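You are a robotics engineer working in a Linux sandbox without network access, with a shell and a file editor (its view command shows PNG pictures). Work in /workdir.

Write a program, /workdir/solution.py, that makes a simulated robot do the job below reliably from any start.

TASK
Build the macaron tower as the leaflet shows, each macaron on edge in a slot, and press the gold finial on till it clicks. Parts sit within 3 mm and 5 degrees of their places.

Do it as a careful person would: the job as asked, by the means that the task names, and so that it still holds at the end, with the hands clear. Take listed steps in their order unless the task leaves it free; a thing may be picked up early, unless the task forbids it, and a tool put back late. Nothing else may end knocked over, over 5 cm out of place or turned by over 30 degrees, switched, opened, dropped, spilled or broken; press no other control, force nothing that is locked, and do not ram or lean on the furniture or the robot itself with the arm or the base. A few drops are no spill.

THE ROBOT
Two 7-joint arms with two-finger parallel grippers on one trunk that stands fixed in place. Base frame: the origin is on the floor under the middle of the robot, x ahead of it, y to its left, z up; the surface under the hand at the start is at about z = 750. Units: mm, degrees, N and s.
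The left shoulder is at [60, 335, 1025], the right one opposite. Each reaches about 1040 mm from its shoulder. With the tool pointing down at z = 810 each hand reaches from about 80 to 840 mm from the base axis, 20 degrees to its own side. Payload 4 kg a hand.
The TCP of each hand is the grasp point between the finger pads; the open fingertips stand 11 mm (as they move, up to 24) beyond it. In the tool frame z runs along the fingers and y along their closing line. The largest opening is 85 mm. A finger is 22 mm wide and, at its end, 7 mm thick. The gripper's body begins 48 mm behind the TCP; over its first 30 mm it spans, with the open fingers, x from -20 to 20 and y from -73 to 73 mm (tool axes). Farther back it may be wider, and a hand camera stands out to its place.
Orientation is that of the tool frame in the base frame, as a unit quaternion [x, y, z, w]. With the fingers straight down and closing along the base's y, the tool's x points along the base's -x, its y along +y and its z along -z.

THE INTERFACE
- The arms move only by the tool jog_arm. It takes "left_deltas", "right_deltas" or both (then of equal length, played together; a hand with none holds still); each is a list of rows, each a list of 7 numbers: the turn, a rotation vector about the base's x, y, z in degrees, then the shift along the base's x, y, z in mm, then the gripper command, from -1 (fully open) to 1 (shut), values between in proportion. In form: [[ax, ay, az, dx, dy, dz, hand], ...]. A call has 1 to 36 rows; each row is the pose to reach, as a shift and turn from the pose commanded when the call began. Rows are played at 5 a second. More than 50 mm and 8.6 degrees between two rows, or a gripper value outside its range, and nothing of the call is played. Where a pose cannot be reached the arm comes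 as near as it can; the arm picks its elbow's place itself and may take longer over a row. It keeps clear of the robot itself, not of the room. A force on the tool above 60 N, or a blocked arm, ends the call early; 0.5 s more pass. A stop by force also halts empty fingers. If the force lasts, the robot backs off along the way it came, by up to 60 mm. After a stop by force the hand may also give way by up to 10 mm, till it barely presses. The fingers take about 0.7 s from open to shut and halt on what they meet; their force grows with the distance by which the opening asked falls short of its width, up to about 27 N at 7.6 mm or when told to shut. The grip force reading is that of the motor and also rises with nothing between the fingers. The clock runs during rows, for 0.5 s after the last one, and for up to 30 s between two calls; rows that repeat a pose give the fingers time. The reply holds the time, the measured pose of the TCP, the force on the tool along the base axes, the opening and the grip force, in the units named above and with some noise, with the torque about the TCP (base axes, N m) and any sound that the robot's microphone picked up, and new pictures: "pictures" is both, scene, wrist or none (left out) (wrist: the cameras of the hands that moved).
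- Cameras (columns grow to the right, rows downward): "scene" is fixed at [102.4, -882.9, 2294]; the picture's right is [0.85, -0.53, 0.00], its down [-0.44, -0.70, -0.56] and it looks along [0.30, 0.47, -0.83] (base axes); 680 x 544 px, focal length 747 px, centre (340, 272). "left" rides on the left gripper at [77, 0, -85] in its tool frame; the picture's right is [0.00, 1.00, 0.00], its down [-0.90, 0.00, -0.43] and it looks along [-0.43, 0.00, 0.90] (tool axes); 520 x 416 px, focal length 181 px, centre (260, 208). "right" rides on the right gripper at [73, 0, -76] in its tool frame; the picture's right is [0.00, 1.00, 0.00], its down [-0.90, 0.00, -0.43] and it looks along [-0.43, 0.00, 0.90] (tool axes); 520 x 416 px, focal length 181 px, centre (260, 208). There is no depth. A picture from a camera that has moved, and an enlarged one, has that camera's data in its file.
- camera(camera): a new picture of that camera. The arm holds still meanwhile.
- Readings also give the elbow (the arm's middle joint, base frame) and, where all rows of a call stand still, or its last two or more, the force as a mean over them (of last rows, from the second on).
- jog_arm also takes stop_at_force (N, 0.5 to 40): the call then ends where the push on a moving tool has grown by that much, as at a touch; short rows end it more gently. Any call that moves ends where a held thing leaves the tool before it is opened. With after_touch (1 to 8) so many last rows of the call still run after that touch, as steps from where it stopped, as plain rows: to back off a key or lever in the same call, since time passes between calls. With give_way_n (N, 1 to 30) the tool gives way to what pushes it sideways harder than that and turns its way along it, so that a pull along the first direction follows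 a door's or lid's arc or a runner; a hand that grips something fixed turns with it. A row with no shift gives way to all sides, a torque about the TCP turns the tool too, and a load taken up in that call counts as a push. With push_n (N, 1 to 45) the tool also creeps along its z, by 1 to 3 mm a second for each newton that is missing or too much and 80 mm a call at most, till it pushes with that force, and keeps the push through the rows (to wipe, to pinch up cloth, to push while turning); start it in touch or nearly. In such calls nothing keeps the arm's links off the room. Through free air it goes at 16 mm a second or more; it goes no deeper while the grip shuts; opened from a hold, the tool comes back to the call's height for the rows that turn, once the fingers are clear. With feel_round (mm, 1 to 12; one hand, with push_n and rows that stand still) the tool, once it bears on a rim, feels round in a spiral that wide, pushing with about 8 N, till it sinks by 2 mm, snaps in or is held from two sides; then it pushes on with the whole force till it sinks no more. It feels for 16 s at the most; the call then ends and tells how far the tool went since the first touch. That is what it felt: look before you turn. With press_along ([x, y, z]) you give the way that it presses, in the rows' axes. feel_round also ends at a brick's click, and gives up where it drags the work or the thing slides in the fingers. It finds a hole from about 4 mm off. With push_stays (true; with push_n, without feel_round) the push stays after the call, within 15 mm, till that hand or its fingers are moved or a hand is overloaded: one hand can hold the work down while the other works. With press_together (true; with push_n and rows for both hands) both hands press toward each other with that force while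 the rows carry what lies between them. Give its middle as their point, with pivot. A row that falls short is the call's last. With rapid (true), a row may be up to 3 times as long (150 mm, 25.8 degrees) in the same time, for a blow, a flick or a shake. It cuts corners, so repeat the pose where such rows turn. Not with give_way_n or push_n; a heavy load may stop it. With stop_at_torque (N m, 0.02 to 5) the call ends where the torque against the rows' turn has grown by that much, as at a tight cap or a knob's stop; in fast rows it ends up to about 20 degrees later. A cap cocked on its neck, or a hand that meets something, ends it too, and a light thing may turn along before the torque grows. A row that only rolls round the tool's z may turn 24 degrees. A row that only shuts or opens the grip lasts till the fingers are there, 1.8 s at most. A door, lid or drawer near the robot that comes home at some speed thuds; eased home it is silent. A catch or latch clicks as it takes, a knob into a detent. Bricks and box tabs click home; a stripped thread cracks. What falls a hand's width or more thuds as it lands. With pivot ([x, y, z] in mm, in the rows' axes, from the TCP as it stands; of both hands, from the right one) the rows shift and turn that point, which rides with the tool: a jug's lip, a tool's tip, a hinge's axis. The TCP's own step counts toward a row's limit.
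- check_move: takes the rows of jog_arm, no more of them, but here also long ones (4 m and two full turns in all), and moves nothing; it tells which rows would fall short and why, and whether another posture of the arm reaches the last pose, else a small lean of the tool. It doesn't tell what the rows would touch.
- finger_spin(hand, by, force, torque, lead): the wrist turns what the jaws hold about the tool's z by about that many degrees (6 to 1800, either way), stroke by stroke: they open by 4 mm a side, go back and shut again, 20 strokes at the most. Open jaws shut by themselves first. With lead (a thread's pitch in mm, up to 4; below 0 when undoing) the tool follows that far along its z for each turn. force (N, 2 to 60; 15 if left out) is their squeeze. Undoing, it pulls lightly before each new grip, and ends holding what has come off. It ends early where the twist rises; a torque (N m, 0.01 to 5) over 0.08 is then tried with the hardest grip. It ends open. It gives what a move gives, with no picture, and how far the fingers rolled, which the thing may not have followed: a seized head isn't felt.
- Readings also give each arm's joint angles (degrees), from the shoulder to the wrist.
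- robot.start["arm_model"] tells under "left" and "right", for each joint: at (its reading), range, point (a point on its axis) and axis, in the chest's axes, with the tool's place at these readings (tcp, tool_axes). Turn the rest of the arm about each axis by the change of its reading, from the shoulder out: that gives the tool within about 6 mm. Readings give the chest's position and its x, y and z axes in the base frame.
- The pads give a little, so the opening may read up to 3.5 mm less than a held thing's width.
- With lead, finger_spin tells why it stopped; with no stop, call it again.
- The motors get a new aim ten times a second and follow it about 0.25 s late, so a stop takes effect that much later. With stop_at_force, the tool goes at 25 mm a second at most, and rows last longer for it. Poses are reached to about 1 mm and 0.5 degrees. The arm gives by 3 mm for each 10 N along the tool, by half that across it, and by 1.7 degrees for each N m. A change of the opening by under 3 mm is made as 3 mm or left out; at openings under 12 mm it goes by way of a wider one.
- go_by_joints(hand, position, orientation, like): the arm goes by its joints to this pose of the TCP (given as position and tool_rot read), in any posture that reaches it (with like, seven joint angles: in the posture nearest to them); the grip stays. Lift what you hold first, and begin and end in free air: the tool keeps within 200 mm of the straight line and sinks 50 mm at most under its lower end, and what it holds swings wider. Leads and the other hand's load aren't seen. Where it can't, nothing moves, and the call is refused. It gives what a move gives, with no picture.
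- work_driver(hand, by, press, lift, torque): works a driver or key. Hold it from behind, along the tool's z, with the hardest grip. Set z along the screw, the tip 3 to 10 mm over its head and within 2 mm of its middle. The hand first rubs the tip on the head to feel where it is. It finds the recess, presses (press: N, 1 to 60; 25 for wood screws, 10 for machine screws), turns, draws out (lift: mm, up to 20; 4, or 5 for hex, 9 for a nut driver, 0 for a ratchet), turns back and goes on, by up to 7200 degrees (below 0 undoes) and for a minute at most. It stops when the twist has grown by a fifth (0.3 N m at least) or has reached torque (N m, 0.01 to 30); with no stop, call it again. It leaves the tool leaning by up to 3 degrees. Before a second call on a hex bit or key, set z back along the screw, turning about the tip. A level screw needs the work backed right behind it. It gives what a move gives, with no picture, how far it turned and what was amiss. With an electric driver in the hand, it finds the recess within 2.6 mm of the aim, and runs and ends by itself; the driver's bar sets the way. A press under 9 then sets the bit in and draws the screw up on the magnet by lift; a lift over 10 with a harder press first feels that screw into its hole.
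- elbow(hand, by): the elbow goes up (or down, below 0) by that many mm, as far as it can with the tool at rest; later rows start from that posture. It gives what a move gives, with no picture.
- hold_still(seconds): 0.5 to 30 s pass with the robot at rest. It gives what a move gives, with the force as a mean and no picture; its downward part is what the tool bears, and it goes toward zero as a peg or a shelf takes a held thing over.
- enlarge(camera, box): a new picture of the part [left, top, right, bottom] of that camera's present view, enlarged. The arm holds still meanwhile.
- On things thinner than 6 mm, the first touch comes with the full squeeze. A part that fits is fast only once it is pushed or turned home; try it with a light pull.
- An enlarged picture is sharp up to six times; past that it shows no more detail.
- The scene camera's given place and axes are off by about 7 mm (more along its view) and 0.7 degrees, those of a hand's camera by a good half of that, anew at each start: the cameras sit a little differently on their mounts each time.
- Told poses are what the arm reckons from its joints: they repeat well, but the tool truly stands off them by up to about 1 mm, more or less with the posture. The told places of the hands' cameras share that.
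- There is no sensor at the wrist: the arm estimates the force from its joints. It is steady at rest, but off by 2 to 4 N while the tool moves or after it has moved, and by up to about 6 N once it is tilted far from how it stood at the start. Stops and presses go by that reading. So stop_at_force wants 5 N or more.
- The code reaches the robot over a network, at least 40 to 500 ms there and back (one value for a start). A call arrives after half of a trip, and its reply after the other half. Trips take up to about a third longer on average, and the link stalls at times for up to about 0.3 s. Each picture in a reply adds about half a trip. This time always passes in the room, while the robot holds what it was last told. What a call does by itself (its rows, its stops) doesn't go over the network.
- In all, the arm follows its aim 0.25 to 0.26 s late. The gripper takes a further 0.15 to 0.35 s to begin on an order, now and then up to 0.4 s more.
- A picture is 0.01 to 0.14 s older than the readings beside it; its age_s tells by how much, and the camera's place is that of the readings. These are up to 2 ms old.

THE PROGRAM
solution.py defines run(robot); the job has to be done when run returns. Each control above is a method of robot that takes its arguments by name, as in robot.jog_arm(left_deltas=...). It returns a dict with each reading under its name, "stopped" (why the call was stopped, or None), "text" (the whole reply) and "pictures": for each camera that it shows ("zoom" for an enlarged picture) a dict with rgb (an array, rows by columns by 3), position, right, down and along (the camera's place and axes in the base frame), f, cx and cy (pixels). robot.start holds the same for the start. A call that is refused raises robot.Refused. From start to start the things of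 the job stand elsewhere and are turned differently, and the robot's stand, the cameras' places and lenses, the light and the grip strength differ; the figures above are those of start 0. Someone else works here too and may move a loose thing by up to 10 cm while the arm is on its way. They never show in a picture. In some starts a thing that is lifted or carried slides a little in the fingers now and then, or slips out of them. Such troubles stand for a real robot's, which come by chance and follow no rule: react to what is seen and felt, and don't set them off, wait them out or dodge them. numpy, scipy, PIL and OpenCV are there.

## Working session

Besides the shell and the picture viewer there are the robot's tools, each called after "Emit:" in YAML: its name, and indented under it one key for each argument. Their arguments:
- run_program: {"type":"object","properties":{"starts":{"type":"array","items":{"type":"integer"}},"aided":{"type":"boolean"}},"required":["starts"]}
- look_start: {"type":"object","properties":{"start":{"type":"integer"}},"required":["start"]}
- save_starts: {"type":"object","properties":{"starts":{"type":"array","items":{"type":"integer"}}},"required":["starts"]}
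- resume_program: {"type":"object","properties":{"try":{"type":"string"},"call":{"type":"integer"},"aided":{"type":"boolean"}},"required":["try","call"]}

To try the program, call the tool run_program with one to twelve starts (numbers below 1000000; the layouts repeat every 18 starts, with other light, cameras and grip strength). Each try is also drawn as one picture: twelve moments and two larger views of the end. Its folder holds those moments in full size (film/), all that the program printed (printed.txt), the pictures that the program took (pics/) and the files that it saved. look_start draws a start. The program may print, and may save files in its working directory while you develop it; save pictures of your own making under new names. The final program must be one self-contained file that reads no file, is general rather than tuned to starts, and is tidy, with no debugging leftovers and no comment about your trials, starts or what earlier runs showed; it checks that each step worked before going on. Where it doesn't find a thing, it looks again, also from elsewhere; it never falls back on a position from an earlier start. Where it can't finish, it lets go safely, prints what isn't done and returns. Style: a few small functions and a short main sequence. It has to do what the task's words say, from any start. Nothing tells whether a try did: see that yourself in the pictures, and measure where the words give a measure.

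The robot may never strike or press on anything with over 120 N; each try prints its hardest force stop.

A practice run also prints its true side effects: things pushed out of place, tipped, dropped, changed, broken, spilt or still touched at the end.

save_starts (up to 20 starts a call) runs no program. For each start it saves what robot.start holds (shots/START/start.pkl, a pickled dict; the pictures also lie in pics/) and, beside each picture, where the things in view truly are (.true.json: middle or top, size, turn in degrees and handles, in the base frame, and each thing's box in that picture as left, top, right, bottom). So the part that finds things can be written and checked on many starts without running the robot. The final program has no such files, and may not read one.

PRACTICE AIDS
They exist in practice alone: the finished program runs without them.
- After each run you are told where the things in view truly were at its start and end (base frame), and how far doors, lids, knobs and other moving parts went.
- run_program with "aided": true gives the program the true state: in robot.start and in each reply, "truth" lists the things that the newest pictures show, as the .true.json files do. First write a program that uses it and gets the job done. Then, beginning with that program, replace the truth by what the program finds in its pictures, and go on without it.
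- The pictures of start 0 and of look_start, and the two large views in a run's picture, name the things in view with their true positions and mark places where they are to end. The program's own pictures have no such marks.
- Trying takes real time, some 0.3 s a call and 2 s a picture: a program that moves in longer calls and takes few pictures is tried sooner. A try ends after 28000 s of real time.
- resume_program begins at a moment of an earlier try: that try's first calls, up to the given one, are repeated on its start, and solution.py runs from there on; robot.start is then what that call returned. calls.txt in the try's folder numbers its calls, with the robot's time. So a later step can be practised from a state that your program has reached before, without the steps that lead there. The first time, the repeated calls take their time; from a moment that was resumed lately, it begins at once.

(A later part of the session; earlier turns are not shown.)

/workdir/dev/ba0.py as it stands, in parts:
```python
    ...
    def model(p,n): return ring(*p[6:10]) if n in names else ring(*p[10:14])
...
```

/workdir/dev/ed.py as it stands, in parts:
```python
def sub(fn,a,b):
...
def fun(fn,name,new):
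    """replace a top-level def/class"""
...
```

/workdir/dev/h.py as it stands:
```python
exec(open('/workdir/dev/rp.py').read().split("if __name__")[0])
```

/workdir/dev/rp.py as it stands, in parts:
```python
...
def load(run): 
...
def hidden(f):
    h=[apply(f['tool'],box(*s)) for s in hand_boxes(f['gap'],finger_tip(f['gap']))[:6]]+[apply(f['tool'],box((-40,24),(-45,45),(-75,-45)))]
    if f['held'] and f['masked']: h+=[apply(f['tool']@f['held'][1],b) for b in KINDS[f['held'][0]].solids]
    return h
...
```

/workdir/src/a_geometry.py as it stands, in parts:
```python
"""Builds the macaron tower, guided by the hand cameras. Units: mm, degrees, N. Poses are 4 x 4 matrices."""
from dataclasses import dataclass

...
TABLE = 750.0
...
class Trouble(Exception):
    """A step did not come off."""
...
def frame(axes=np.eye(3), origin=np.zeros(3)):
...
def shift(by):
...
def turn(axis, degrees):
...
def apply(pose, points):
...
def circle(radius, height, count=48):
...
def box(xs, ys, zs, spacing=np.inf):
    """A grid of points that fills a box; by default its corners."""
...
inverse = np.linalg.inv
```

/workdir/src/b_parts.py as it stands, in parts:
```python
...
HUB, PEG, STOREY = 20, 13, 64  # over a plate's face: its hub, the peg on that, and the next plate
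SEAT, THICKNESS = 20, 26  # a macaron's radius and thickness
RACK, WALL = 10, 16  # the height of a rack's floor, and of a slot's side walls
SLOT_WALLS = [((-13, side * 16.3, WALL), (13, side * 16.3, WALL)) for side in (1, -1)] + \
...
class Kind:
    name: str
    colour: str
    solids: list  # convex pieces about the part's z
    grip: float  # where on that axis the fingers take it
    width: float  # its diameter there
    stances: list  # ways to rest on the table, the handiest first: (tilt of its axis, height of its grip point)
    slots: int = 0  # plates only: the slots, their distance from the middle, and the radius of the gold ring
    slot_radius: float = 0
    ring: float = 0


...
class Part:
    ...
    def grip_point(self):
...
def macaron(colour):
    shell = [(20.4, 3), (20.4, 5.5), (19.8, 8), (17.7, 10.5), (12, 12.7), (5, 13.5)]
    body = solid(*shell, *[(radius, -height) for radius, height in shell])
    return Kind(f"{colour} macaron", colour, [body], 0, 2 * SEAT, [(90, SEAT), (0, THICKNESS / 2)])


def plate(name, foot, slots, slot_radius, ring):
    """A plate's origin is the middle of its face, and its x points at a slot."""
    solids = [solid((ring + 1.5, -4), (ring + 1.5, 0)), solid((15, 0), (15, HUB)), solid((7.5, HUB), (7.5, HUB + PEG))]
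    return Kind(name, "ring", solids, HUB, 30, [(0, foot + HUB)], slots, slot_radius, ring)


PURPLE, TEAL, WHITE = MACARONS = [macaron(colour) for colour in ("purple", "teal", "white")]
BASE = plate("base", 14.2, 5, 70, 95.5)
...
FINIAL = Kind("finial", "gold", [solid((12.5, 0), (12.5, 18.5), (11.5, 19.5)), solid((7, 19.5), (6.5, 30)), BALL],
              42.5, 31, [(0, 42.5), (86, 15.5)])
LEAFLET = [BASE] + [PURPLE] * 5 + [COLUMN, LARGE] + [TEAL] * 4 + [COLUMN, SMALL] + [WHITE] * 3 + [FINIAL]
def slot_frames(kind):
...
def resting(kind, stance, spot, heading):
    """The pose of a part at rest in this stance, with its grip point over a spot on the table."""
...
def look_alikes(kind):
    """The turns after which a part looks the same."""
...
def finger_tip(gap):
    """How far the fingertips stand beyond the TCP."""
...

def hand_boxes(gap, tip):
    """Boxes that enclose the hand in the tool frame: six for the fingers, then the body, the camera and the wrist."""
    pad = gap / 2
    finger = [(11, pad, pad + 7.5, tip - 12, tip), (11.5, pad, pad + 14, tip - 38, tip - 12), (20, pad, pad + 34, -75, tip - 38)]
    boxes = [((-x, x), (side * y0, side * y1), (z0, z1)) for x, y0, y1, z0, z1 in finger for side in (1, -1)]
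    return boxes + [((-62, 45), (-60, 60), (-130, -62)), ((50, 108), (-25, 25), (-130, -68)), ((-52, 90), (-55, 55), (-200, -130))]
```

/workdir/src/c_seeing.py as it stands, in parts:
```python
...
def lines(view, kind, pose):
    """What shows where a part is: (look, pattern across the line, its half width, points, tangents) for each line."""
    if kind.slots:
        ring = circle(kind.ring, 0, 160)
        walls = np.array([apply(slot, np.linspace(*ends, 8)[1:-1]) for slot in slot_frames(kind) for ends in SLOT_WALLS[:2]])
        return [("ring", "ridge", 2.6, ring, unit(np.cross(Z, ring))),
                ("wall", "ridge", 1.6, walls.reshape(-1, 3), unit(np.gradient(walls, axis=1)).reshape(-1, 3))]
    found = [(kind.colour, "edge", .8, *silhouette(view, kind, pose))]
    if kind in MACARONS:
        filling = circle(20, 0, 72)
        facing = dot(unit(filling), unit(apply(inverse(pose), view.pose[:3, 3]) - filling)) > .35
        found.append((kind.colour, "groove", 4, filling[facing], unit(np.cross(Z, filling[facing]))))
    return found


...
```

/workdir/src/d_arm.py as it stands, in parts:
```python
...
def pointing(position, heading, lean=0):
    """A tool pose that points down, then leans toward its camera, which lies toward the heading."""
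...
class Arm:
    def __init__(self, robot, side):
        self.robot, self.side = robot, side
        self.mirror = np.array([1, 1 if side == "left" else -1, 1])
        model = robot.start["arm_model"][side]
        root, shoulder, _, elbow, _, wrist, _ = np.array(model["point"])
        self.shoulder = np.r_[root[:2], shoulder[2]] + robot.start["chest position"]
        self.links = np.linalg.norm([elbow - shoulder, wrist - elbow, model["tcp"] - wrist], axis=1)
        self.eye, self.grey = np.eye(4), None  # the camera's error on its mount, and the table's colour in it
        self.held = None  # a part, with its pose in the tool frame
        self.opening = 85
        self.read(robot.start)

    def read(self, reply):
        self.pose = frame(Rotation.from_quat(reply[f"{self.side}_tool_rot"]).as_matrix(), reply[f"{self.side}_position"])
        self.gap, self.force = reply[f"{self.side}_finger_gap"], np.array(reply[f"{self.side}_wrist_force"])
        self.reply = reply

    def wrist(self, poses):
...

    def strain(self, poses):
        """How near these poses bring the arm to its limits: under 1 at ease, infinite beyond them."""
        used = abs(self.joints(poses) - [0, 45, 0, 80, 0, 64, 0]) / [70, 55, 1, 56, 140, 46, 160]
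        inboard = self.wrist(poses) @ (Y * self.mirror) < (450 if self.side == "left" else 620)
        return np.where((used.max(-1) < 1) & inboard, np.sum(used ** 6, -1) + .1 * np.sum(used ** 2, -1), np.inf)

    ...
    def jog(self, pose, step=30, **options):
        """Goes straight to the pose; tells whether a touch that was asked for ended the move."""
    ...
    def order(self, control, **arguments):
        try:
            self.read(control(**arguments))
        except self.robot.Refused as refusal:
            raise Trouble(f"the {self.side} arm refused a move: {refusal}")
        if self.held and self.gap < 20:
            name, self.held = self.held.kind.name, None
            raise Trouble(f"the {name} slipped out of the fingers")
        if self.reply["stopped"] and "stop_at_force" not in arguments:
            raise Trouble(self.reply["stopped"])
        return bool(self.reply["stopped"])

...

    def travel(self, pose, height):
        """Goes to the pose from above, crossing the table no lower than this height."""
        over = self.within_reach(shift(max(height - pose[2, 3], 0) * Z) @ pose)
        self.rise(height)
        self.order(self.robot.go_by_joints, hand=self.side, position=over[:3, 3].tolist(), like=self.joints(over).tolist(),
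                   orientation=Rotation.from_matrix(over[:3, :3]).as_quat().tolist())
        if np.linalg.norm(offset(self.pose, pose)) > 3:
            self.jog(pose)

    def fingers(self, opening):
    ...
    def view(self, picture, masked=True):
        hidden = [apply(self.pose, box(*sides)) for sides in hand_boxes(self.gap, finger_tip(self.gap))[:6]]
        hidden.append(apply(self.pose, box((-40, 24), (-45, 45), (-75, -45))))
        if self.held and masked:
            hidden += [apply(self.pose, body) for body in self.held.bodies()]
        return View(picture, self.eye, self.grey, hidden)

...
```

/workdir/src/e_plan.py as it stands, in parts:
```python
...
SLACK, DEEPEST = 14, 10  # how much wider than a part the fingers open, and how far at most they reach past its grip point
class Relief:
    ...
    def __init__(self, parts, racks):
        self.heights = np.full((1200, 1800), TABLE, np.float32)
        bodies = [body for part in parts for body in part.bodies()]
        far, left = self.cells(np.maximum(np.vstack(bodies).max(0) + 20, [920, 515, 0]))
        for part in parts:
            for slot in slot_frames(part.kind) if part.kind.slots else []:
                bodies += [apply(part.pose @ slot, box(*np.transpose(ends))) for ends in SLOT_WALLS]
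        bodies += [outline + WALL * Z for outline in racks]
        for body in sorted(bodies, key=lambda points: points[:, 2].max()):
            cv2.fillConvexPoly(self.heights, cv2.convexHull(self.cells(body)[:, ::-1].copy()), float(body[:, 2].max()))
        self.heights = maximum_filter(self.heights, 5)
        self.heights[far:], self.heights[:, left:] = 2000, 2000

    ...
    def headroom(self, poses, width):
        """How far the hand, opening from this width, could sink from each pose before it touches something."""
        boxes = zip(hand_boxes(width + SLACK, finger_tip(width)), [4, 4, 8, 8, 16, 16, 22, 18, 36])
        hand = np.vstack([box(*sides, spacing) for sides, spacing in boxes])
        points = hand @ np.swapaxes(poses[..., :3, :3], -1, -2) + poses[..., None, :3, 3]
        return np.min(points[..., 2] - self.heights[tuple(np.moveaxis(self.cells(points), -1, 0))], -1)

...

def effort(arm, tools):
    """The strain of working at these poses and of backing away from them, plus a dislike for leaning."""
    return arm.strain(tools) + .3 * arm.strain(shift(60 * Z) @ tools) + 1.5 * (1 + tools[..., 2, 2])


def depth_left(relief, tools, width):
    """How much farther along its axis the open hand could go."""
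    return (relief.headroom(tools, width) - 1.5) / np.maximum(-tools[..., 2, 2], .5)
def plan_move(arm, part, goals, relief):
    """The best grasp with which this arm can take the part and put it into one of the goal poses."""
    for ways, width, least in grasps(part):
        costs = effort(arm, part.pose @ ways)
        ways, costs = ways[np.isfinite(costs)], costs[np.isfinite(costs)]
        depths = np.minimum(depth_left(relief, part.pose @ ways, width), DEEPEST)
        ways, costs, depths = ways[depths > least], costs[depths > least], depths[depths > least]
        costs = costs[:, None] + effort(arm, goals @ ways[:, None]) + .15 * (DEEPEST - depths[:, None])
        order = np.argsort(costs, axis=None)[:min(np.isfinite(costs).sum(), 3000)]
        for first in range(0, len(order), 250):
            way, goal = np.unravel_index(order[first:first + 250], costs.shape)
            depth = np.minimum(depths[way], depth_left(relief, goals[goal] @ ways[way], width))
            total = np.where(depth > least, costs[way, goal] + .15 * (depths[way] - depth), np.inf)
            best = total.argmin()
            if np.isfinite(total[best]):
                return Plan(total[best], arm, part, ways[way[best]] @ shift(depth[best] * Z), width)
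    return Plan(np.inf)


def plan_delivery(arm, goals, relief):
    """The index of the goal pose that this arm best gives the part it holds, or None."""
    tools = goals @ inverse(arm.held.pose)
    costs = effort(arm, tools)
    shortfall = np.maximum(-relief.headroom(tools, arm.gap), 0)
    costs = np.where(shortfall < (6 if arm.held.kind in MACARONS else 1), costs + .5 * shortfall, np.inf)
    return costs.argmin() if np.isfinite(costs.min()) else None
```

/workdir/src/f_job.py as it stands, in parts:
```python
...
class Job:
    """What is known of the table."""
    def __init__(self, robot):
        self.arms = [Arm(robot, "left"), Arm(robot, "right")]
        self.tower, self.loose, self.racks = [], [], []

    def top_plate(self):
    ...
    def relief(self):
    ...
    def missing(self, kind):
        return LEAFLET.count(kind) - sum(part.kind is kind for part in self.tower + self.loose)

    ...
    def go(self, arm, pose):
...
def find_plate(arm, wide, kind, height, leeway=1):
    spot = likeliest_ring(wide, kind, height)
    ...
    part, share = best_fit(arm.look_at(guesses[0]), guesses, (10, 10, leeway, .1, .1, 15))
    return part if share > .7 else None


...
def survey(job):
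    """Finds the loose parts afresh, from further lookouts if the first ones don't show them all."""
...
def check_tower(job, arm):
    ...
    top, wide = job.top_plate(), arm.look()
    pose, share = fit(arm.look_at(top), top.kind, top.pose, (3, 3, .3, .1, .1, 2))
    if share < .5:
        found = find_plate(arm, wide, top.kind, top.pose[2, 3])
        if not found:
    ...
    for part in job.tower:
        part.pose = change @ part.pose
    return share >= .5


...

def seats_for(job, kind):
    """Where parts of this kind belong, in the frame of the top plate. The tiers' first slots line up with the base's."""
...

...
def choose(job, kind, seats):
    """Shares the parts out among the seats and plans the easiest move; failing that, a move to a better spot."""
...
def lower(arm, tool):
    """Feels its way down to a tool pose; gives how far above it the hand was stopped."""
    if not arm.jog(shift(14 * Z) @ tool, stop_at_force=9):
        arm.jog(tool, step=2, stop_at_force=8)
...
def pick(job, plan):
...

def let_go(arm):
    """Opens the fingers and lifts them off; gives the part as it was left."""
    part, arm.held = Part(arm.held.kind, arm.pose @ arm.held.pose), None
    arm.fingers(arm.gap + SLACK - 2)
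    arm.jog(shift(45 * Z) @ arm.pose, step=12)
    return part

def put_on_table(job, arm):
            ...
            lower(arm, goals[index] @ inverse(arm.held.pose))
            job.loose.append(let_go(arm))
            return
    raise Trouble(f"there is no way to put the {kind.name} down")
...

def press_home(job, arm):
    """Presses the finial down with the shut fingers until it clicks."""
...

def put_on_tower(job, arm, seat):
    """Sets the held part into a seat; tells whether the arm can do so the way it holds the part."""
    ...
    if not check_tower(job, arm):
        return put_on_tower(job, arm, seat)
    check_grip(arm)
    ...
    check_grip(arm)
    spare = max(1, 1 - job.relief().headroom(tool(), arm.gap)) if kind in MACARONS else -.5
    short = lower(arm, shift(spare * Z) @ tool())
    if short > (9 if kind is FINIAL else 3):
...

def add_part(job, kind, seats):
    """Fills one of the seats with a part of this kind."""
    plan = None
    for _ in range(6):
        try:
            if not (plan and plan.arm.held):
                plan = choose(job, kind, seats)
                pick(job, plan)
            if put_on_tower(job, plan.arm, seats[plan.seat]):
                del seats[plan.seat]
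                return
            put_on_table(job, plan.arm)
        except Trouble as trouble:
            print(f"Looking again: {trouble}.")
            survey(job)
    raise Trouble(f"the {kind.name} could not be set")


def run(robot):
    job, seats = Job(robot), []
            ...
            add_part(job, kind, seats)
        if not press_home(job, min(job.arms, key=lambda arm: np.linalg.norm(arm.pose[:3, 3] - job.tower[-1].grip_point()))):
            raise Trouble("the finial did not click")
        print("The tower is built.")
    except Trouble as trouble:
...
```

View /workdir/tmp/a.png

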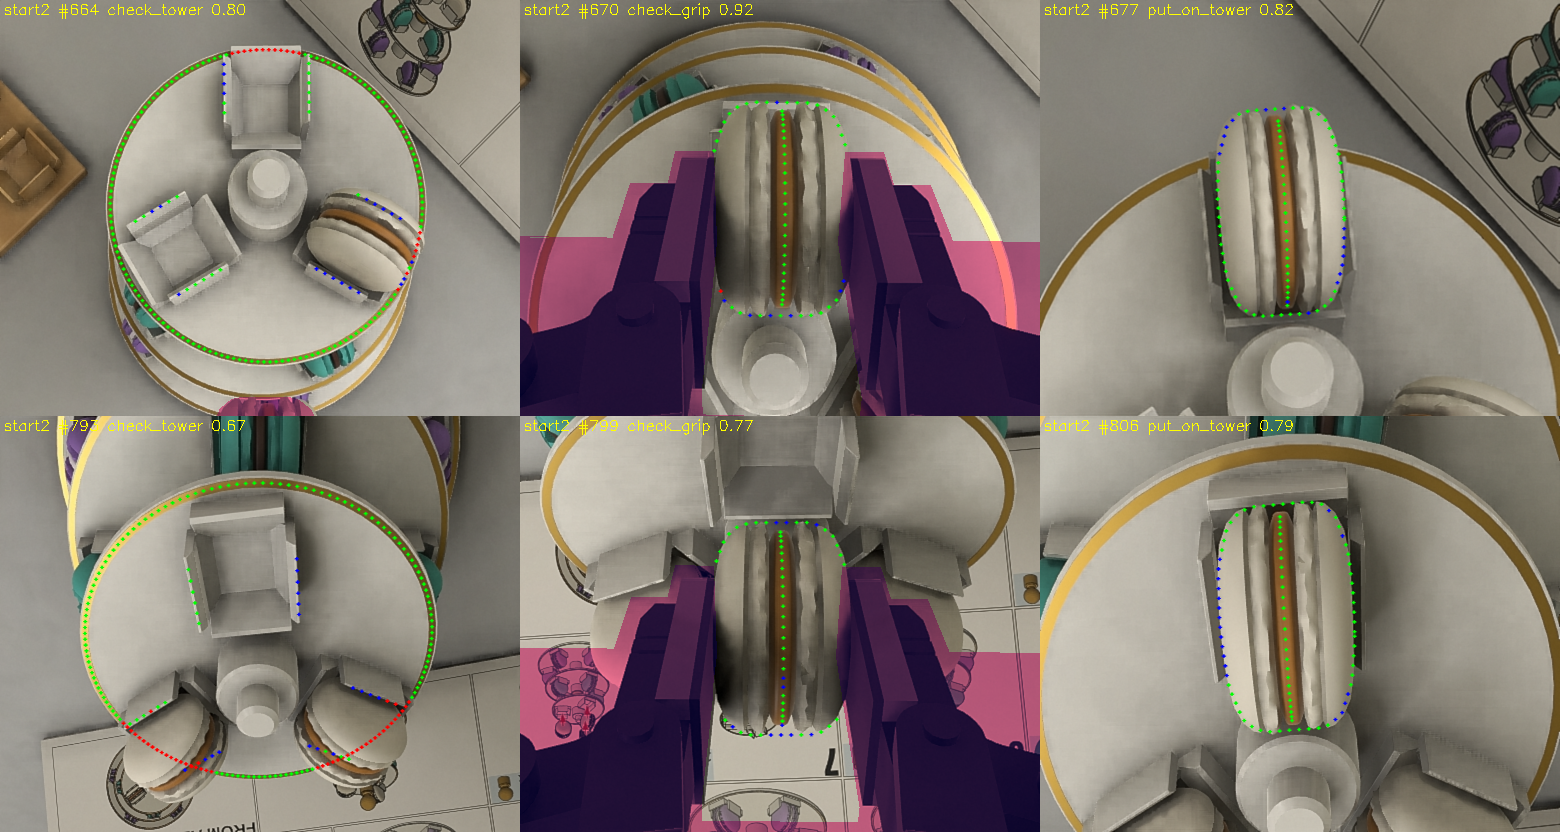

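```bash
cd /workdir && python3 - <<'E'
exec(open('dev/ed.py').read())
fun('src/b_parts.py','hand_boxes','''
def hand_boxes(gap, opened):
    """Boxes in the tool frame that the hand fills between two openings: six for the fingers, then body, camera and wrist."""
    tip, near, far = finger_tip(gap), gap / 2, opened / 2
    finger = [(11, far + 7.5, tip - 12, tip), (11.5, far + 14, tip - 38, tip - 12), (20, far + 34, -75, tip - 38)]
    boxes = [((-x, x), (side * near, side * y), (z0, z1)) for x, y, z0, z1 in finger for side in (1, -1)]
    return boxes + [((-62, 45), (-60, 60), (-130, -62)), ((50, 108), (-25, 25), (-130, -68)), ((-52, 90), (-55, 55), (-200, -130))]
''')
sub('src/d_arm.py','hand_boxes(self.gap, finger_tip(self.gap))[:6]','hand_boxes(self.gap, self.gap)[:6]')
sub('dev/rp.py',"hand_boxes(f['gap'],finger_tip(f['gap']))","hand_boxes(f['gap'],f['gap'])")
sub('src/e_plan.py','hand_boxes(width + SLACK, finger_tip(width))','hand_boxes(width + 9, width + SLACK)')
sub('src/e_plan.py','''[apply(part.pose @ slot, box(*np.transpose(ends))) for ends in SLOT_WALLS]''','''[apply(part.pose @ slot, box(*sides)) for sides in SLOT_WALLS]''')
sub('src/b_parts.py','''SLOT_WALLS = [((-13, side * 16.3, WALL), (13, side * 16.3, WALL)) for side in (1, -1)] + \\
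             [((side * 19.5, -13, 11.3), (side * 19.5, 13, 11.3)) for side in (1, -1)]''','''SLOT_WALLS = [sides for way in (1, -1) for sides in [((-14, 14), (15 * way, 18.5 * way), (0, WALL)), ((18 * way, 21 * way), (-14, 14), (0, 12))]]''')
sub('src/c_seeing.py','''        walls = np.array([apply(slot, np.linspace(*ends, 8)[1:-1]) for slot in slot_frames(kind) for ends in SLOT_WALLS[:2]])''',
'''        crests = [np.linspace((-9, y, WALL), (9, y, WALL), 6) for y in (-16.3, 16.3)]
        walls = np.array([apply(slot, crest) for slot in slot_frames(kind) for crest in crests])''')
sub('src/d_arm.py','''        model = robot.start["arm_model"][side]
        root, shoulder, _, elbow, _, wrist, _ = np.array(model["point"])
        self.shoulder = np.r_[root[:2], shoulder[2]] + robot.start["chest position"]
        self.links = np.linalg.norm([elbow - shoulder, wrist - elbow, model["tcp"] - wrist], axis=1)
''','''        self.model, self.chest = robot.start["arm_model"][side], np.array(robot.start["chest position"])
        root, shoulder, _, elbow, _, wrist, _ = np.array(self.model["point"])
        self.shoulder = np.r_[root[:2], shoulder[2]] + self.chest
        self.links = np.linalg.norm([elbow - shoulder, wrist - elbow, self.model["tcp"] - wrist], axis=1)
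''')
sub('src/d_arm.py','''        self.opening = 85
''','''        self.opening, self.clicked = 85, False
''')
sub('src/d_arm.py','''        self.gap, self.force = reply[f"{self.side}_finger_gap"], np.array(reply[f"{self.side}_wrist_force"])
        self.reply = reply
''','''        self.gap, self.stopped = reply[f"{self.side}_finger_gap"], reply.get("stopped")
        self.clicked |= "click" in reply.get("text", "")
''')
sub('src/d_arm.py','''        if self.reply["stopped"] and "stop_at_force" not in arguments:
            raise Trouble(self.reply["stopped"])
        return bool(self.reply["stopped"])''','''        if self.stopped and "stop_at_force" not in arguments:
            raise Trouble(self.stopped)
        return bool(self.stopped)''')
sub('src/d_arm.py','''    def strain(self''','''    def pose_at(self, joints):
        pose = frame(np.transpose(self.model["tool_axes"]), self.model["tcp"])
        for point, axis, by in list(zip(self.model["point"], self.model["axis"], joints - self.model["at"]))[::-1]:
            pose = shift(point) @ turn(axis, by) @ shift(-np.array(point)) @ pose
        return shift(self.chest) @ pose

    def strain(self''')
sub('src/d_arm.py','''    def travel(self, pose, height):''','''    def swing(self, pose, splits=2):
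        """Goes to the pose by the joints; where that is refused, in shorter stages."""
        joints = self.joints(pose)
        try:
            self.order(self.robot.go_by_joints, hand=self.side, position=pose[:3, 3].tolist(), like=joints.tolist(),
                       orientation=Rotation.from_matrix(pose[:3, :3]).as_quat().tolist())
        except self.robot.Refused:
            if splits:
                self.swing(self.pose_at((self.joints(self.pose) + joints) / 2), splits - 1)
                self.swing(pose, splits - 1)
            else:
                self.jog(pose)

    def travel(self, pose, height):''')
sub('src/d_arm.py','''        self.order(self.robot.go_by_joints, hand=self.side, position=over[:3, 3].tolist(), like=self.joints(over).tolist(),
                   orientation=Rotation.from_matrix(over[:3, :3]).as_quat().tolist())
''','''        self.swing(over)
''')
sub('src/d_arm.py','''        try:
            self.read(control(**arguments))
        except self.robot.Refused as refusal:
            raise Trouble(f"the {self.side} arm refused a move: {refusal}")
''','''        self.read(control(**arguments))
''')
fun('src/e_plan.py','effort','''
def effort(arm, tools):
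    """The strain of working at these poses and of backing away from them, plus a dislike for leaning."""
    lean = np.degrees(np.arccos(np.clip(-tools[..., 2, 2], -1, 1)))
    steepest = np.where(tools[..., 2, 3] > TABLE + 90, 42, 65)  # a hand that leans far judges the tower's pegs badly
    return arm.strain(tools) + .3 * arm.strain(shift(60 * Z) @ tools) + np.where(lean < steepest, (lean / 65) ** 2, np.inf)
''')
sub('src/e_plan.py','depth_left(relief, goals[goal] @ ways[way], width))','depth_left(relief, shift(part.kind.drop * Z) @ goals[goal] @ ways[way], width))')
sub('src/e_plan.py','shortfall < (6 if arm.held.kind in MACARONS else 1)','shortfall < arm.held.kind.drop + 2')
sub('src/b_parts.py','''    slots: int = 0''','''    drop: float = 0  # how far it may fall into its place
    slots: int = 0''')
sub('src/b_parts.py','(0, THICKNESS / 2)])','(0, THICKNESS / 2)], drop=4)')
sub('src/b_parts.py','[(0, foot + HUB)], slots, slot_radius, ring)','[(0, foot + HUB)], slots=slots, slot_radius=slot_radius, ring=ring)')
sub('src/f_job.py','''        return LEAFLET.count(kind) - sum(part.kind is kind for part in self.tower + self.loose)''','''        known = self.tower + self.loose + [arm.held for arm in self.arms if arm.held]
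        return LEAFLET.count(kind) - sum(part.kind is kind for part in known)''')
sub('src/f_job.py','return part if share > .7 else None','return part if share > .55 else None')
sub('src/f_job.py','''    if share < .5:
        found = find_plate''','''    if share < .42:
        found = find_plate''')
sub('src/f_job.py','return share >= .5','return share >= .42')
sub('src/f_job.py','shift(14 * Z) @ tool, stop_at_force=9','shift(17 * Z) @ tool, stop_at_force=9')
fun('src/f_job.py','let_go','''
def let_go(arm):
    arm.held = None
    arm.fingers(arm.gap + SLACK - 2)
    arm.jog(shift(45 * Z) @ arm.pose, step=12)
''')
sub('src/f_job.py','''            job.loose.append(let_go(arm))
''','''            let_go(arm)
            job.loose.append(Part(kind, goals[index]))
''')
fun('src/f_job.py','press_home','''
def press_home(job):
    """Presses the finial down with an edge of the shut fingertips until it clicks."""
    top = job.tower[-1].grip_point() + FINIAL.width / 2 * Z
    tools = [pointing(top, heading, lean) @ shift([9, 0, -finger_tip(0)]) for heading in range(-90, 91, 15) for lean in (10, 20, 30, 40)]
    arm, tool = min(((arm, tool) for arm in job.arms for tool in tools), key=lambda pair: effort(*pair))
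    job.go(arm, shift(30 * Z) @ tool)
    arm.fingers(0)
    arm.jog(shift(10 * Z) @ tool, stop_at_force=9)
    arm.jog(shift(-12 * Z) @ tool, step=.7, stop_at_force=36)
    arm.jog(shift(30 * Z) @ tool)
    if not any(arm.clicked for arm in job.arms):
        raise Trouble("the finial did not click")
''')
sub('src/f_job.py','''        if not press_home(job, min(job.arms, key=lambda arm: np.linalg.norm(arm.pose[:3, 3] - job.tower[-1].grip_point()))):
            raise Trouble("the finial did not click")
''','''        press_home(job)
''')
sub('src/f_job.py','def put_on_tower(job, arm, seat):','def put_on_tower(job, arm, seat, aside):')
sub('src/f_job.py','return put_on_tower(job, arm, seat)','return put_on_tower(job, arm, seat, aside)')
sub('src/f_job.py','''    spare = max(1, 1 - job.relief().headroom(tool(), arm.gap)) if kind in MACARONS else -.5
    short = lower(arm, shift(spare * Z) @ tool())''','''    spare = np.clip(1.5 - job.relief().headroom(tool(), arm.gap), 1, kind.drop + 2) if kind.drop else -.5
    short = lower(arm, shift(aside + spare * Z) @ tool())''')
fun('src/f_job.py','add_part','''
def add_part(job, kind, seats):
    """Fills one of the seats with a part of this kind."""
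    plan, asides = None, None
    for _ in range(12):
        try:
            if not (plan and plan.arm.held):
                plan, asides = choose(job, kind, seats), itertools.cycle(ASIDES)
                pick(job, plan)
            if put_on_tower(job, plan.arm, seats[plan.seat], next(asides)):
                del seats[plan.seat]
                return
            put_on_table(job, plan.arm)
        except (Trouble, job.refusal) as trouble:
            print(f"Trying again: {trouble}.")
            if not (plan and plan.arm.held):
                survey(job)
    raise Trouble(f"the {kind.name} could not be set")
''')
sub('src/f_job.py','''def seats_for(''','''ASIDES = np.r_[[[0, 0, 0]], circle(1.8, 0, 5)[[0, 2, 4, 1, 3]]]  # where to try when a part does not go in


def seats_for(''')
sub('src/f_job.py','''        self.tower, self.loose, self.racks = [], [], []''','''        self.refusal = robot.Refused
        self.tower, self.loose, self.racks = [], [], []''')
sub('src/f_job.py','''    except Trouble as trouble:
        print(f"Stopped''','''    except (Trouble, robot.Refused) as trouble:
        print(f"Stopped''')
sub('src/a_geometry.py','from dataclasses','import itertools\nfrom dataclasses')
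E
dev/build.sh; cat > dev/plan_test.py <<'E'
import glob,pickle,sys,json
import numpy as np
for f in sorted(glob.glob('/workdir/src/[a-z]_*.py')): exec(compile(open(f).read(),f,'exec'))
np.set_printoptions(suppress=True,precision=1,linewidth=200)
class Rb: Refused=KeyError
def layout(s):
    T={}
    for fn in glob.glob(f'/workdir/shots/{s}/**/*.true.json',recursive=True)+glob.glob(f'/workdir/shots/{s}/*.true.json'):
        J=json.load(open(fn)); J=J if isinstance(J,list) else J['things']
        for t in J: T[t['name'],tuple(t.get('centre',t.get('middle')))]=t
    return list(T.values())
def lean(T): return round(np.degrees(np.arccos(min(1,-T[2,2]))))
if __name__=='__main__':
  for s in range(18):
    r=Rb(); r.start=pickle.load(open(f'/workdir/shots/{s}/start.pkl','rb')); job=Job(r); L=layout(s)
    b=[t for t in L if 'base' in t['name']][0]
    base=min(resting(BASE,BASE.stances[0],np.array(b['centre']),b['yaw']-90)@look_alikes(BASE),key=lambda p:p[0,0]); job.tower=[Part(BASE,base)]
    seats=[]; out=[]
    for kind in LEAFLET[1:]:
        seats=seats or seats_for(job,kind); seat=seats.pop(); goal=job.top_plate().pose@seat
        if kind in (WHITE,FINIAL):
            job.loose=[Part(kind,resting(kind,(90,30) if kind is WHITE else kind.stances[0],np.array([450,0,0]),90))]
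            p=min((plan_move(a,job.loose[0],goal@look_alikes(kind),job.relief()) for a in job.arms),key=lambda p:p.cost)
            if p.arm:
                p.arm.held=Part(kind,inverse(p.grasp)); p.arm.gap=p.width; i=plan_delivery(p.arm,goal@look_alikes(kind),job.relief()); T=goal@look_alikes(kind)[i]@p.grasp; p.arm.held=None
                out.append(f"{p.cost:.1f} l{lean(T)} d{finger_tip(p.width)-(inverse(p.grasp)@np.r_[0,0,kind.grip,1])[2]:.0f} h{job.relief().headroom(T,p.width):.0f}")
            else: out.append('NONE')
        job.tower.append(Part(kind,goal))
    print(s,b['centre'][:2],' | '.join(out))
E
python3 dev/plan_test.py
```

```text
981 solution.py
0 [640.0, -13.0] 1.1 l10 d5 h-2 | 1.1 l10 d5 h-2 | 0.7 l0 d7 h-2 | 0.3 l10 d10 h11
1 [510.0, -61.0] NONE | NONE | NONE | NONE
2 [690.0, 49.0] 1.4 l20 d3 h-2 | 1.3 l15 d4 h-2 | 0.8 l0 d6 h-2 | 0.4 l15 d10 h11
3 [625.0, -61.0] 0.9 l5 d6 h-2 | 0.7 l0 d7 h-2 | 0.7 l0 d7 h-2 | 0.2 l5 d10 h12
4 [574.0, -3.0] 1.3 l0 d7 h-2 | 1.3 l0 d7 h-2 | 1.2 l0 d7 h-2 | 0.6 l15 d10 h11
5 [649.0, 0.0] 1.1 l10 d5 h-2 | 1.1 l10 d5 h-2 | 0.8 l0 d7 h-2 | 0.4 l15 d10 h11
6 [654.0, 44.0] 1.3 l15 d4 h-2 | 1.0 l10 d5 h-2 | 0.6 l0 d7 h-2 | 0.3 l10 d10 h11
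7 [612.0, -49.0] 1.1 l0 d6 h-2 | 0.9 l0 d7 h-2 | 0.8 l0 d7 h-2 | 0.2 l5 d10 h12
8 [701.0, 37.0] 1.6 l15 d4 h-2 | 1.2 l15 d4 h-2 | 1.0 l10 d5 h-2 | 0.4 l15 d10 h11
9 [595.0, -15.0] 1.2 l0 d7 h-2 | 1.4 l0 d7 h-2 | 1.2 l0 d7 h-2 | 0.2 l5 d10 h13
10 [722.0, 45.0] 1.7 l25 d2 h-2 | 1.5 l20 d3 h-2 | 0.9 l5 d5 h-2 | 0.5 l20 d10 h10
11 [696.0, 36.0] 1.5 l20 d3 h-2 | 1.3 l15 d4 h-2 | 0.8 l5 d6 h-2 | 0.4 l15 d10 h11
12 [662.0, -8.0] 1.1 l15 d5 h-2 | 1.2 l5 d5 h-2 | 0.8 l0 d6 h-2 | 0.4 l15 d10 h11
13 [723.0, 44.0] 1.7 l25 d2 h-2 | 1.5 l20 d3 h-2 | 0.9 l5 d5 h-2 | 0.5 l20 d10 h10
14 [689.0, 98.0] 1.6 l15 d5 h-2 | 1.1 l10 d5 h-2 | 0.7 l0 d7 h-2 | 0.3 l10 d10 h11
15 [604.0, -4.0] 1.3 l0 d7 h-2 | 1.3 l0 d7 h-2 | 1.1 l0 d7 h-2 | 0.3 l10 d10 h11
16 [634.0, 98.0] 0.7 l0 d7 h-2 | 0.8 l0 d6 h-2 | 0.5 l0 d7 h-2 | 0.2 l5 d10 h13
17 [620.0, -69.0] 0.8 l0 d6 h-2 | 0.7 l0 d7 h-2 | 0.6 l0 d7 h-2 | 0.2 l5 d10 h12
```

Emit:
run_program:
  starts: [2,4,5,8,13,14]
  aided: true

```text
start 2: the program ran to its end; ended at 972 s after 889 calls; force stops 0; side effects: none; picture: runs/015_start2/film.png
truly, at the start (base frame, mm): tower base middle [690.0, 49.0, 773.0], turned -176.0 degrees; tower column middle [523.0, 388.0, 776.0], turned 75.0 degrees; large tier middle [833.0, 389.0, 768.0], turned 18.0 degrees; tower column middle [402.0, -264.0, 776.0], turned -7.0 degrees; small tier middle [854.0, -261.0, 768.0], turned 154.0 degrees; purple macaron middle [553.0, 318.0, 780.0], turned 0.0 degrees; purple macaron middle [557.0, -190.0, 780.0], turned -33.0 degrees; purple macaron middle [627.0, 202.0, 780.0], turned 0.0 degrees; purple macaron middle [650.0, -181.0, 780.0], turned -33.0 degrees; purple macaron middle [553.0, 202.0, 780.0], turned 0.0 degrees; teal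 macaron middle [619.0, -229.0, 780.0], turned -33.0 degrees; teal macaron middle [553.0, 260.0, 780.0], turned 0.0 degrees; teal macaron middle [627.0, 318.0, 780.0], turned 0.0 degrees; teal macaron middle [525.0, -238.0, 780.0], turned -33.0 degrees; white macaron middle [588.0, -141.0, 780.0], turned -33.0 degrees; white macaron middle [627.0, 260.0, 780.0], turned 0.0 degrees
truly, at the end (base frame, mm): tower base middle [690.0, 49.0, 773.0], turned -176.0 degrees; large tier middle [690.0, 49.0, 842.0], turned -22.0 degrees; small tier middle [854.0, -261.0, 768.0], turned 154.0 degrees; purple macaron middle [622.0, 66.0, 784.0], turned -14.0 degrees; purple macaron middle [685.0, 119.0, 784.0], turned -85.0 degrees; teal macaron middle [641.0, 68.0, 848.0], turned -22.0 degrees; white macaron middle [588.0, -141.0, 780.0], turned -33.0 degrees; white macaron middle [627.0, 260.0, 780.0], turned 0.0 degrees; white macaron middle [588.0, -278.0, 780.0], turned -33.0 degrees; tower finial middle [527.0, -3.0, 765.0], turned -43.0 degrees; macaron rack middle [590.0, 260.0, 763.0], turned -90.0 degrees; macaron rack middle [588.0, -210.0, 763.0], turned -123.0 degrees
Trying again: no small tier is in sight and within reach.
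Trying again: no small tier is in sight and within reach.
Trying again: no small tier is in sight and within reach.
Trying again: no small tier is in sight and within reach.
Trying again: no small tier is in sight and within reach.
Trying again: no small tier is in sight and within reach.
Trying again: no small tier is in sight and within reach.
Trying again: no small tier is in sight and within reach.
Trying again: no small tier is in sight and within reach.
Trying again: no small tier is in sight and within reach.
Trying again: no small tier is in sight and within reach.
Trying again: no small tier is in sight and within reach.
Stopped: the small tier could not be set. Not done: small tier, white macaron, white macaron, white macaron, finial

start 4: the program ran to its end; ended at 1041 s after 701 calls; force stops 0; side effects: none; picture: runs/015_start4/film.png
truly, at the start (base frame, mm): tower base middle [574.0, -3.0, 773.0], turned -100.0 degrees; tower column middle [739.0, 282.0, 776.0], turned -176.0 degrees; large tier middle [815.0, 93.0, 768.0], turned -79.0 degrees; tower column middle [676.0, -419.0, 776.0], turned 96.0 degrees; small tier middle [798.0, -327.0, 768.0], turned -75.0 degrees; purple macaron middle [594.0, 298.0, 780.0], turned -7.0 degrees; purple macaron middle [566.0, -221.0, 780.0], turned -2.0 degrees; purple macaron middle [653.0, 174.0, 780.0], turned -7.0 degrees; purple macaron middle [642.0, -165.0, 780.0], turned -2.0 degrees; purple macaron middle [580.0, 183.0, 780.0], turned -7.0 degrees; teal macaron middle [640.0, -223.0, 780.0], turned -2.0 degrees; teal macaron middle [587.0, 241.0, 780.0], turned -7.0 degrees; teal macaron middle [668.0, 289.0, 780.0], turned -7.0 degrees; teal macaron middle [564.0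, -278.0, 780.0], turned -2.0 degrees; white macaron middle [568.0, -163.0, 780.0], turned -2.0 degrees; white macaron middle [660.0, 231.0, 780.0], turned -7.0 degrees
truly, at the end (base frame, mm): tower base middle [574.0, -3.0, 773.0], turned -100.0 degrees; large tier middle [575.0, -3.0, 842.0], turned -10.0 degrees; small tier middle [576.0, -2.0, 906.0], turned 21.0 degrees; purple macaron middle [639.0, 27.0, 784.0], turned 26.0 degrees; purple macaron middle [621.0, -53.0, 784.0], turned -46.0 degrees; purple macaron middle [505.0, 9.0, 784.0], turned -9.0 degrees; purple macaron middle [541.0, -65.0, 784.0], turned 61.0 degrees; purple macaron middle [565.0, 67.0, 784.0], turned -82.0 degrees; teal macaron middle [566.0, -57.0, 848.0], turned 79.0 degrees; teal macaron middle [521.0, 6.0, 848.0], turned -9.0 degrees; teal macaron middle [585.0, 50.0, 848.0], turned -100.0 degrees; white macaron middle [602.0, 30.0, 912.0], turned 51.0 degrees; white macaron middle [591.0, -41.0, 912.0], turned -69.0 degrees; white macaron middle [537.0, 4.0, 912.0], turned -9.0 degrees; tower finial middle [575.0, -2.0, 942.0], turned -95.0 degrees; macaron rack middle [603.0, -222.0, 763.0], turned -92.0 degrees
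Trying again: the fingers missed the large tier.
Stopped: the finial did not click. Not done:

start 5: the program ran to its end; ended at 1603 s after 1685 calls; force stops 0; side effects: none; picture: runs/015_start5/film.png
truly, at the start (base frame, mm): tower base middle [649.0, 0.0, 773.0], turned -86.0 degrees; tower column middle [478.0, 115.0, 776.0], turned 92.0 degrees; large tier middle [807.0, 357.0, 768.0], turned 156.0 degrees; tower column middle [727.0, -179.0, 776.0], turned -166.0 degrees; small tier middle [774.0, -359.0, 768.0], turned 1.0 degrees; purple macaron middle [569.0, 290.0, 780.0], turned -10.0 degrees; purple macaron middle [464.0, -243.0, 780.0], turned 18.0 degrees; purple macaron middle [621.0, 163.0, 780.0], turned -10.0 degrees; purple macaron middle [516.0, -165.0, 780.0], turned 18.0 degrees; purple macaron middle [548.0, 176.0, 780.0], turned -10.0 degrees; teal macaron middle [534.0, -221.0, 780.0], turned 18.0 degrees; teal macaron middle [558.0, 233.0, 780.0], turned -10.0 degrees; teal macaron middle [642.0, 277.0, 780.0], turned -10.0 degrees; teal macaron middle [481.0, -298.0, 780.0], turned 18.0 degrees; white macaron middle [446.0, -188.0, 780.0], turned 18.0 degrees; white macaron middle [631.0, 220.0, 780.0], turned -10.0 degrees
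truly, at the end (base frame, mm): tower base middle [649.0, 0.0, 773.0], turned -86.0 degrees; tower column middle [478.0, 115.0, 776.0], turned 92.0 degrees; large tier middle [807.0, 357.0, 768.0], turned 156.0 degrees; tower column middle [727.0, -179.0, 776.0], turned -166.0 degrees; small tier middle [774.0, -359.0, 768.0], turned 1.0 degrees; purple macaron middle [567.0, 288.0, 780.0], turned -10.0 degrees; purple macaron middle [464.0, -243.0, 780.0], turned 18.0 degrees; purple macaron middle [622.0, 66.0, 784.0], turned -68.0 degrees; purple macaron middle [633.0, -66.0, 784.0], turned 76.0 degrees; purple macaron middle [580.0, -4.0, 784.0], turned 3.0 degrees; teal macaron middle [534.0, -221.0, 780.0], turned 18.0 degrees; teal macaron middle [558.0, 233.0, 780.0], turned -10.0 degrees; teal macaron middle [641.0, 277.0, 780.0], turned -10.0 degrees; teal macaron middle [481.0, -298.0, 780.0], turned 18.0 degrees; white macaron middle [446.0, -188.0, 780.0], turned 18.0 degrees; white macaron middle [631.0, 220.0, 780.0], turned -10.0 degrees
Trying again: stopped in row 2 (left hand): the held thing left the tool; the commanded pose is now the measured one.
Trying again: the purple macaron is not in its place.
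Trying again: the purple macaron is not in its place.
Trying again: the purple macaron is not in its place.
Trying again: the purple macaron is not in its place.
Trying again: the purple macaron is not in its place.
Trying again: the purple macaron is not in its place.
Trying again: the purple macaron is not in its place.
Trying again: the purple macaron is not in its place.
Trying again: the purple macaron is not in its place.
Trying again: the purple macaron is not in its place.
Trying again: the purple macaron is not in its place.
Trying again: the purple macaron is not in its place.
Trying again: the purple macaron is not in its place.
Trying again: the purple macaron is not in its place.
Trying again: the purple macaron is not in its place.
Trying again: the purple macaron is not in its place.
Trying again: the purple macaron is not in its place.
Trying again: the purple macaron is not in its place.
Trying again: the purple macaron is not in its place.
Trying again: the purple macaron is not in its place.
Stopped: the purple macaron could not be set. Not done: purple macaron, purple macaron, column, large tier, teal macaron, teal macaron, teal macaron, teal macaron, column, small tier, white macaron, white macaron, white macaron, finial

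start 8: the program ran to its end; ended at 878 s after 755 calls; force stops 0; side effects: none; picture: runs/015_start8/film.png
truly, at the start (base frame, mm): tower base middle [701.0, 37.0, 773.0], turned 82.0 degrees; tower column middle [410.0, 263.0, 776.0], turned -82.0 degrees; large tier middle [586.0, 476.0, 768.0], turned 12.0 degrees; tower column middle [592.0, -204.0, 776.0], turned -41.0 degrees; small tier middle [884.0, -275.0, 768.0], turned 98.0 degrees; purple macaron middle [536.0, 310.0, 780.0], turned 13.0 degrees; purple macaron middle [453.0, -69.0, 780.0], turned 9.0 degrees; purple macaron middle [635.0, 214.0, 780.0], turned 13.0 degrees; purple macaron middle [517.0, 0.0, 780.0], turned 9.0 degrees; purple macaron middle [563.0, 197.0, 780.0], turned 13.0 degrees; teal macaron middle [526.0, -58.0, 780.0], turned 9.0 degrees; teal macaron middle [550.0, 254.0, 780.0], turned 13.0 degrees; teal macaron middle [608.0, 327.0, 780.0], turned 13.0 degrees; teal macaron middle [462.0, -127.0, 780.0], turned 9.0 degrees; white macaron middle [444.0, -12.0, 780.0], turned 9.0 degrees; white macaron middle [622.0, 271.0, 780.0], turned 13.0 degrees
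truly, at the end (base frame, mm): tower base middle [701.0, 37.0, 773.0], turned 82.0 degrees; tower column middle [701.0, 36.0, 874.0], turned 14.0 degrees; large tier middle [701.0, 36.0, 842.0], turned -62.0 degrees; small tier middle [884.0, -275.0, 768.0], turned 98.0 degrees; purple macaron middle [733.0, 99.0, 784.0], turned 63.0 degrees; purple macaron middle [640.0, 5.0, 784.0], turned 28.0 degrees; purple macaron middle [651.0, 86.0, 784.0], turned -45.0 degrees; teal macaron middle [654.0, 11.0, 848.0], turned 28.0 degrees; teal macaron middle [676.0, 83.0, 848.0], turned -62.0 degrees; teal macaron middle [725.0, -11.0, 848.0], turned -62.0 degrees; teal macaron middle [749.0, 62.0, 848.0], turned 27.0 degrees; white macaron middle [444.0, -12.0, 780.0], turned 9.0 degrees; white macaron middle [622.0, 271.0, 780.0], turned 13.0 degrees; white macaron middle [536.0, -115.0, 780.0], turned 9.0 degrees; tower finial middle [706.0, -206.0, 765.0], turned 16.0 degrees; macaron rack middle [586.0, 262.0, 763.0], turned -77.0 degrees
Trying again: no small tier is in sight and within reach.
Trying again: no small tier is in sight and within reach.
Trying again: no small tier is in sight and within reach.
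Trying again: no small tier is in sight and within reach.
Trying again: no small tier is in sight and within reach.
Trying again: no small tier is in sight and within reach.
Trying again: no small tier is in sight and within reach.
Trying again: no small tier is in sight and within reach.
Trying again: no small tier is in sight and within reach.
Trying again: no small tier is in sight and within reach.
Trying again: no small tier is in sight and within reach.
Trying again: no small tier is in sight and within reach.
Stopped: the small tier could not be set. Not done: small tier, white macaron, white macaron, white macaron, finial

start 13: the program ran to its end; ended at 1267 s after 1263 calls; force stops 0; side effects: none; picture: runs/015_start13/film.png
truly, at the start (base frame, mm): tower base middle [723.0, 44.0, 773.0], turned -94.0 degrees; tower column middle [742.0, 446.0, 776.0], turned -145.0 degrees; large tier middle [769.0, 264.0, 768.0], turned -73.0 degrees; tower column middle [456.0, -285.0, 776.0], turned -122.0 degrees; small tier middle [800.0, -151.0, 768.0], turned 173.0 degrees; purple macaron middle [498.0, 237.0, 780.0], turned -5.0 degrees; purple macaron middle [604.0, -193.0, 780.0], turned 3.0 degrees; purple macaron middle [562.0, 115.0, 780.0], turned -5.0 degrees; purple macaron middle [675.0, -132.0, 780.0], turned 3.0 degrees; purple macaron middle [489.0, 121.0, 780.0], turned -5.0 degrees; teal macaron middle [678.0, -190.0, 780.0], turned 3.0 degrees; teal macaron middle [494.0, 179.0, 780.0], turned -5.0 degrees; teal macaron middle [572.0, 230.0, 780.0], turned -5.0 degrees; teal macaron middle [607.0, -251.0, 780.0], turned 3.0 degrees; white macaron middle [601.0, -136.0, 780.0], turned 3.0 degrees; white macaron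 middle [567.0, 173.0, 780.0], turned -5.0 degrees
truly, at the end (base frame, mm): tower base middle [723.0, 44.0, 773.0], turned -94.0 degrees; tower column middle [742.0, 446.0, 776.0], turned -145.0 degrees; large tier middle [769.0, 264.0, 768.0], turned -73.0 degrees; tower column middle [456.0, -285.0, 776.0], turned -122.0 degrees; small tier middle [800.0, -151.0, 768.0], turned 173.0 degrees; purple macaron middle [707.0, 112.0, 784.0], turned -76.0 degrees; purple macaron middle [604.0, -193.0, 780.0], turned 3.0 degrees; purple macaron middle [562.0, 117.0, 780.0], turned -4.0 degrees; purple macaron middle [697.0, -20.0, 784.0], turned 68.0 degrees; teal macaron middle [678.0, -190.0, 780.0], turned 3.0 degrees; teal macaron middle [494.0, 179.0, 780.0], turned -5.0 degrees; teal macaron middle [572.0, 231.0, 780.0], turned -5.0 degrees; teal macaron middle [607.0, -251.0, 780.0], turned 3.0 degrees; white macaron middle [601.0, -136.0, 780.0], turned 3.0 degrees; white macaron middle [567.0, 173.0, 780.0], turned -5.0 degrees; white macaron middle [681.0, -248.0, 780.0], turned 3.0 degrees
Trying again: stopped in row 3 (left hand): the held thing left the tool; the commanded pose is now the measured one.
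Trying again: the purple macaron is not in its place.
Trying again: the purple macaron is not in its place.
Trying again: the purple macaron is not in its place.
Trying again: the purple macaron is not in its place.
Trying again: the purple macaron is not in its place.
Trying again: the purple macaron is not in its place.
Trying again: the purple macaron is not in its place.
Trying again: the purple macaron is not in its place.
Trying again: the purple macaron is not in its place.
Trying again: the purple macaron is not in its place.
Trying again: the purple macaron is not in its place.
Trying again: the purple macaron is not in its place.
Trying again: the purple macaron is not in its place.
Stopped: the purple macaron could not be set. Not done: purple macaron, purple macaron, column, large tier, teal macaron, teal macaron, teal macaron, teal macaron, column, small tier, white macaron, white macaron, white macaron, finial

start 14: the program ran to its end; ended at 538 s after 504 calls; force stops 0; side effects: none; picture: runs/015_start14/film.png
truly, at the start (base frame, mm): tower base middle [689.0, 98.0, 773.0], turned -92.0 degrees; tower column middle [466.0, 397.0, 776.0], turned -176.0 degrees; large tier middle [795.0, 369.0, 768.0], turned -93.0 degrees; tower column middle [809.0, -108.0, 776.0], turned 68.0 degrees; small tier middle [859.0, -227.0, 768.0], turned 166.0 degrees; purple macaron middle [550.0, 361.0, 780.0], turned 0.0 degrees; purple macaron middle [545.0, -119.0, 780.0], turned -33.0 degrees; purple macaron middle [623.0, 244.0, 780.0], turned 0.0 degrees; purple macaron middle [639.0, -111.0, 780.0], turned -33.0 degrees; purple macaron middle [549.0, 245.0, 780.0], turned 0.0 degrees; teal macaron middle [607.0, -159.0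, 780.0], turned -33.0 degrees; teal macaron middle [549.0, 303.0, 780.0], turned 0.0 degrees; teal macaron middle [624.0, 360.0, 780.0], turned 0.0 degrees; teal macaron middle [513.0, -167.0, 780.0], turned -33.0 degrees; white macaron middle [577.0, -70.0, 780.0], turned -33.0 degrees; white macaron middle [623.0, 302.0, 780.0], turned 0.0 degrees
truly, at the end (base frame, mm): tower base middle [689.0, 98.0, 773.0], turned -92.0 degrees; tower column middle [447.0, 425.0, 763.0], turned -144.0 degrees; large tier middle [795.0, 369.0, 768.0], turned -93.0 degrees; tower column middle [448.0, -4.0, 776.0], turned 179.0 degrees; small tier middle [859.0, -227.0, 768.0], turned 166.0 degrees; purple macaron middle [745.0, 55.0, 784.0], turned -38.0 degrees; purple macaron middle [748.0, 138.0, 784.0], turned 34.0 degrees; purple macaron middle [669.0, 164.0, 784.0], turned -74.0 degrees; purple macaron middle [665.0, 33.0, 784.0], turned -109.0 degrees; teal macaron middle [607.0, -159.0, 780.0], turned -33.0 degrees; teal macaron middle [549.0, 303.0, 780.0], turned 0.0 degrees; teal macaron middle [624.0, 360.0, 780.0], turned 0.0 degrees; teal macaron middle [513.0, -167.0, 780.0], turned -33.0 degrees; white macaron middle [577.0, -70.0, 780.0], turned -33.0 degrees; white macaron middle [623.0, 302.0, 780.0], turned 0.0 degrees; white macaron middle [575.0, -208.0, 780.0], turned -33.0 degrees
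Trying again: the column slipped out of the fingers.
Trying again: the column did not go in.
Trying again: the column did not go in.
Trying again: the column did not go in.
Trying again: the column did not go in.
Trying again: the column did not go in.
Trying again: the column did not go in.
Trying again: the column did not go in.
Trying again: the column did not go in.
Trying again: the column did not go in.
Trying again: the column did not go in.
Trying again: the column did not go in.
Stopped: the column could not be set. Not done: column, large tier, teal macaron, teal macaron, teal macaron, teal macaron, column, small tier, white macaron, white macaron, white macaron, finial
```

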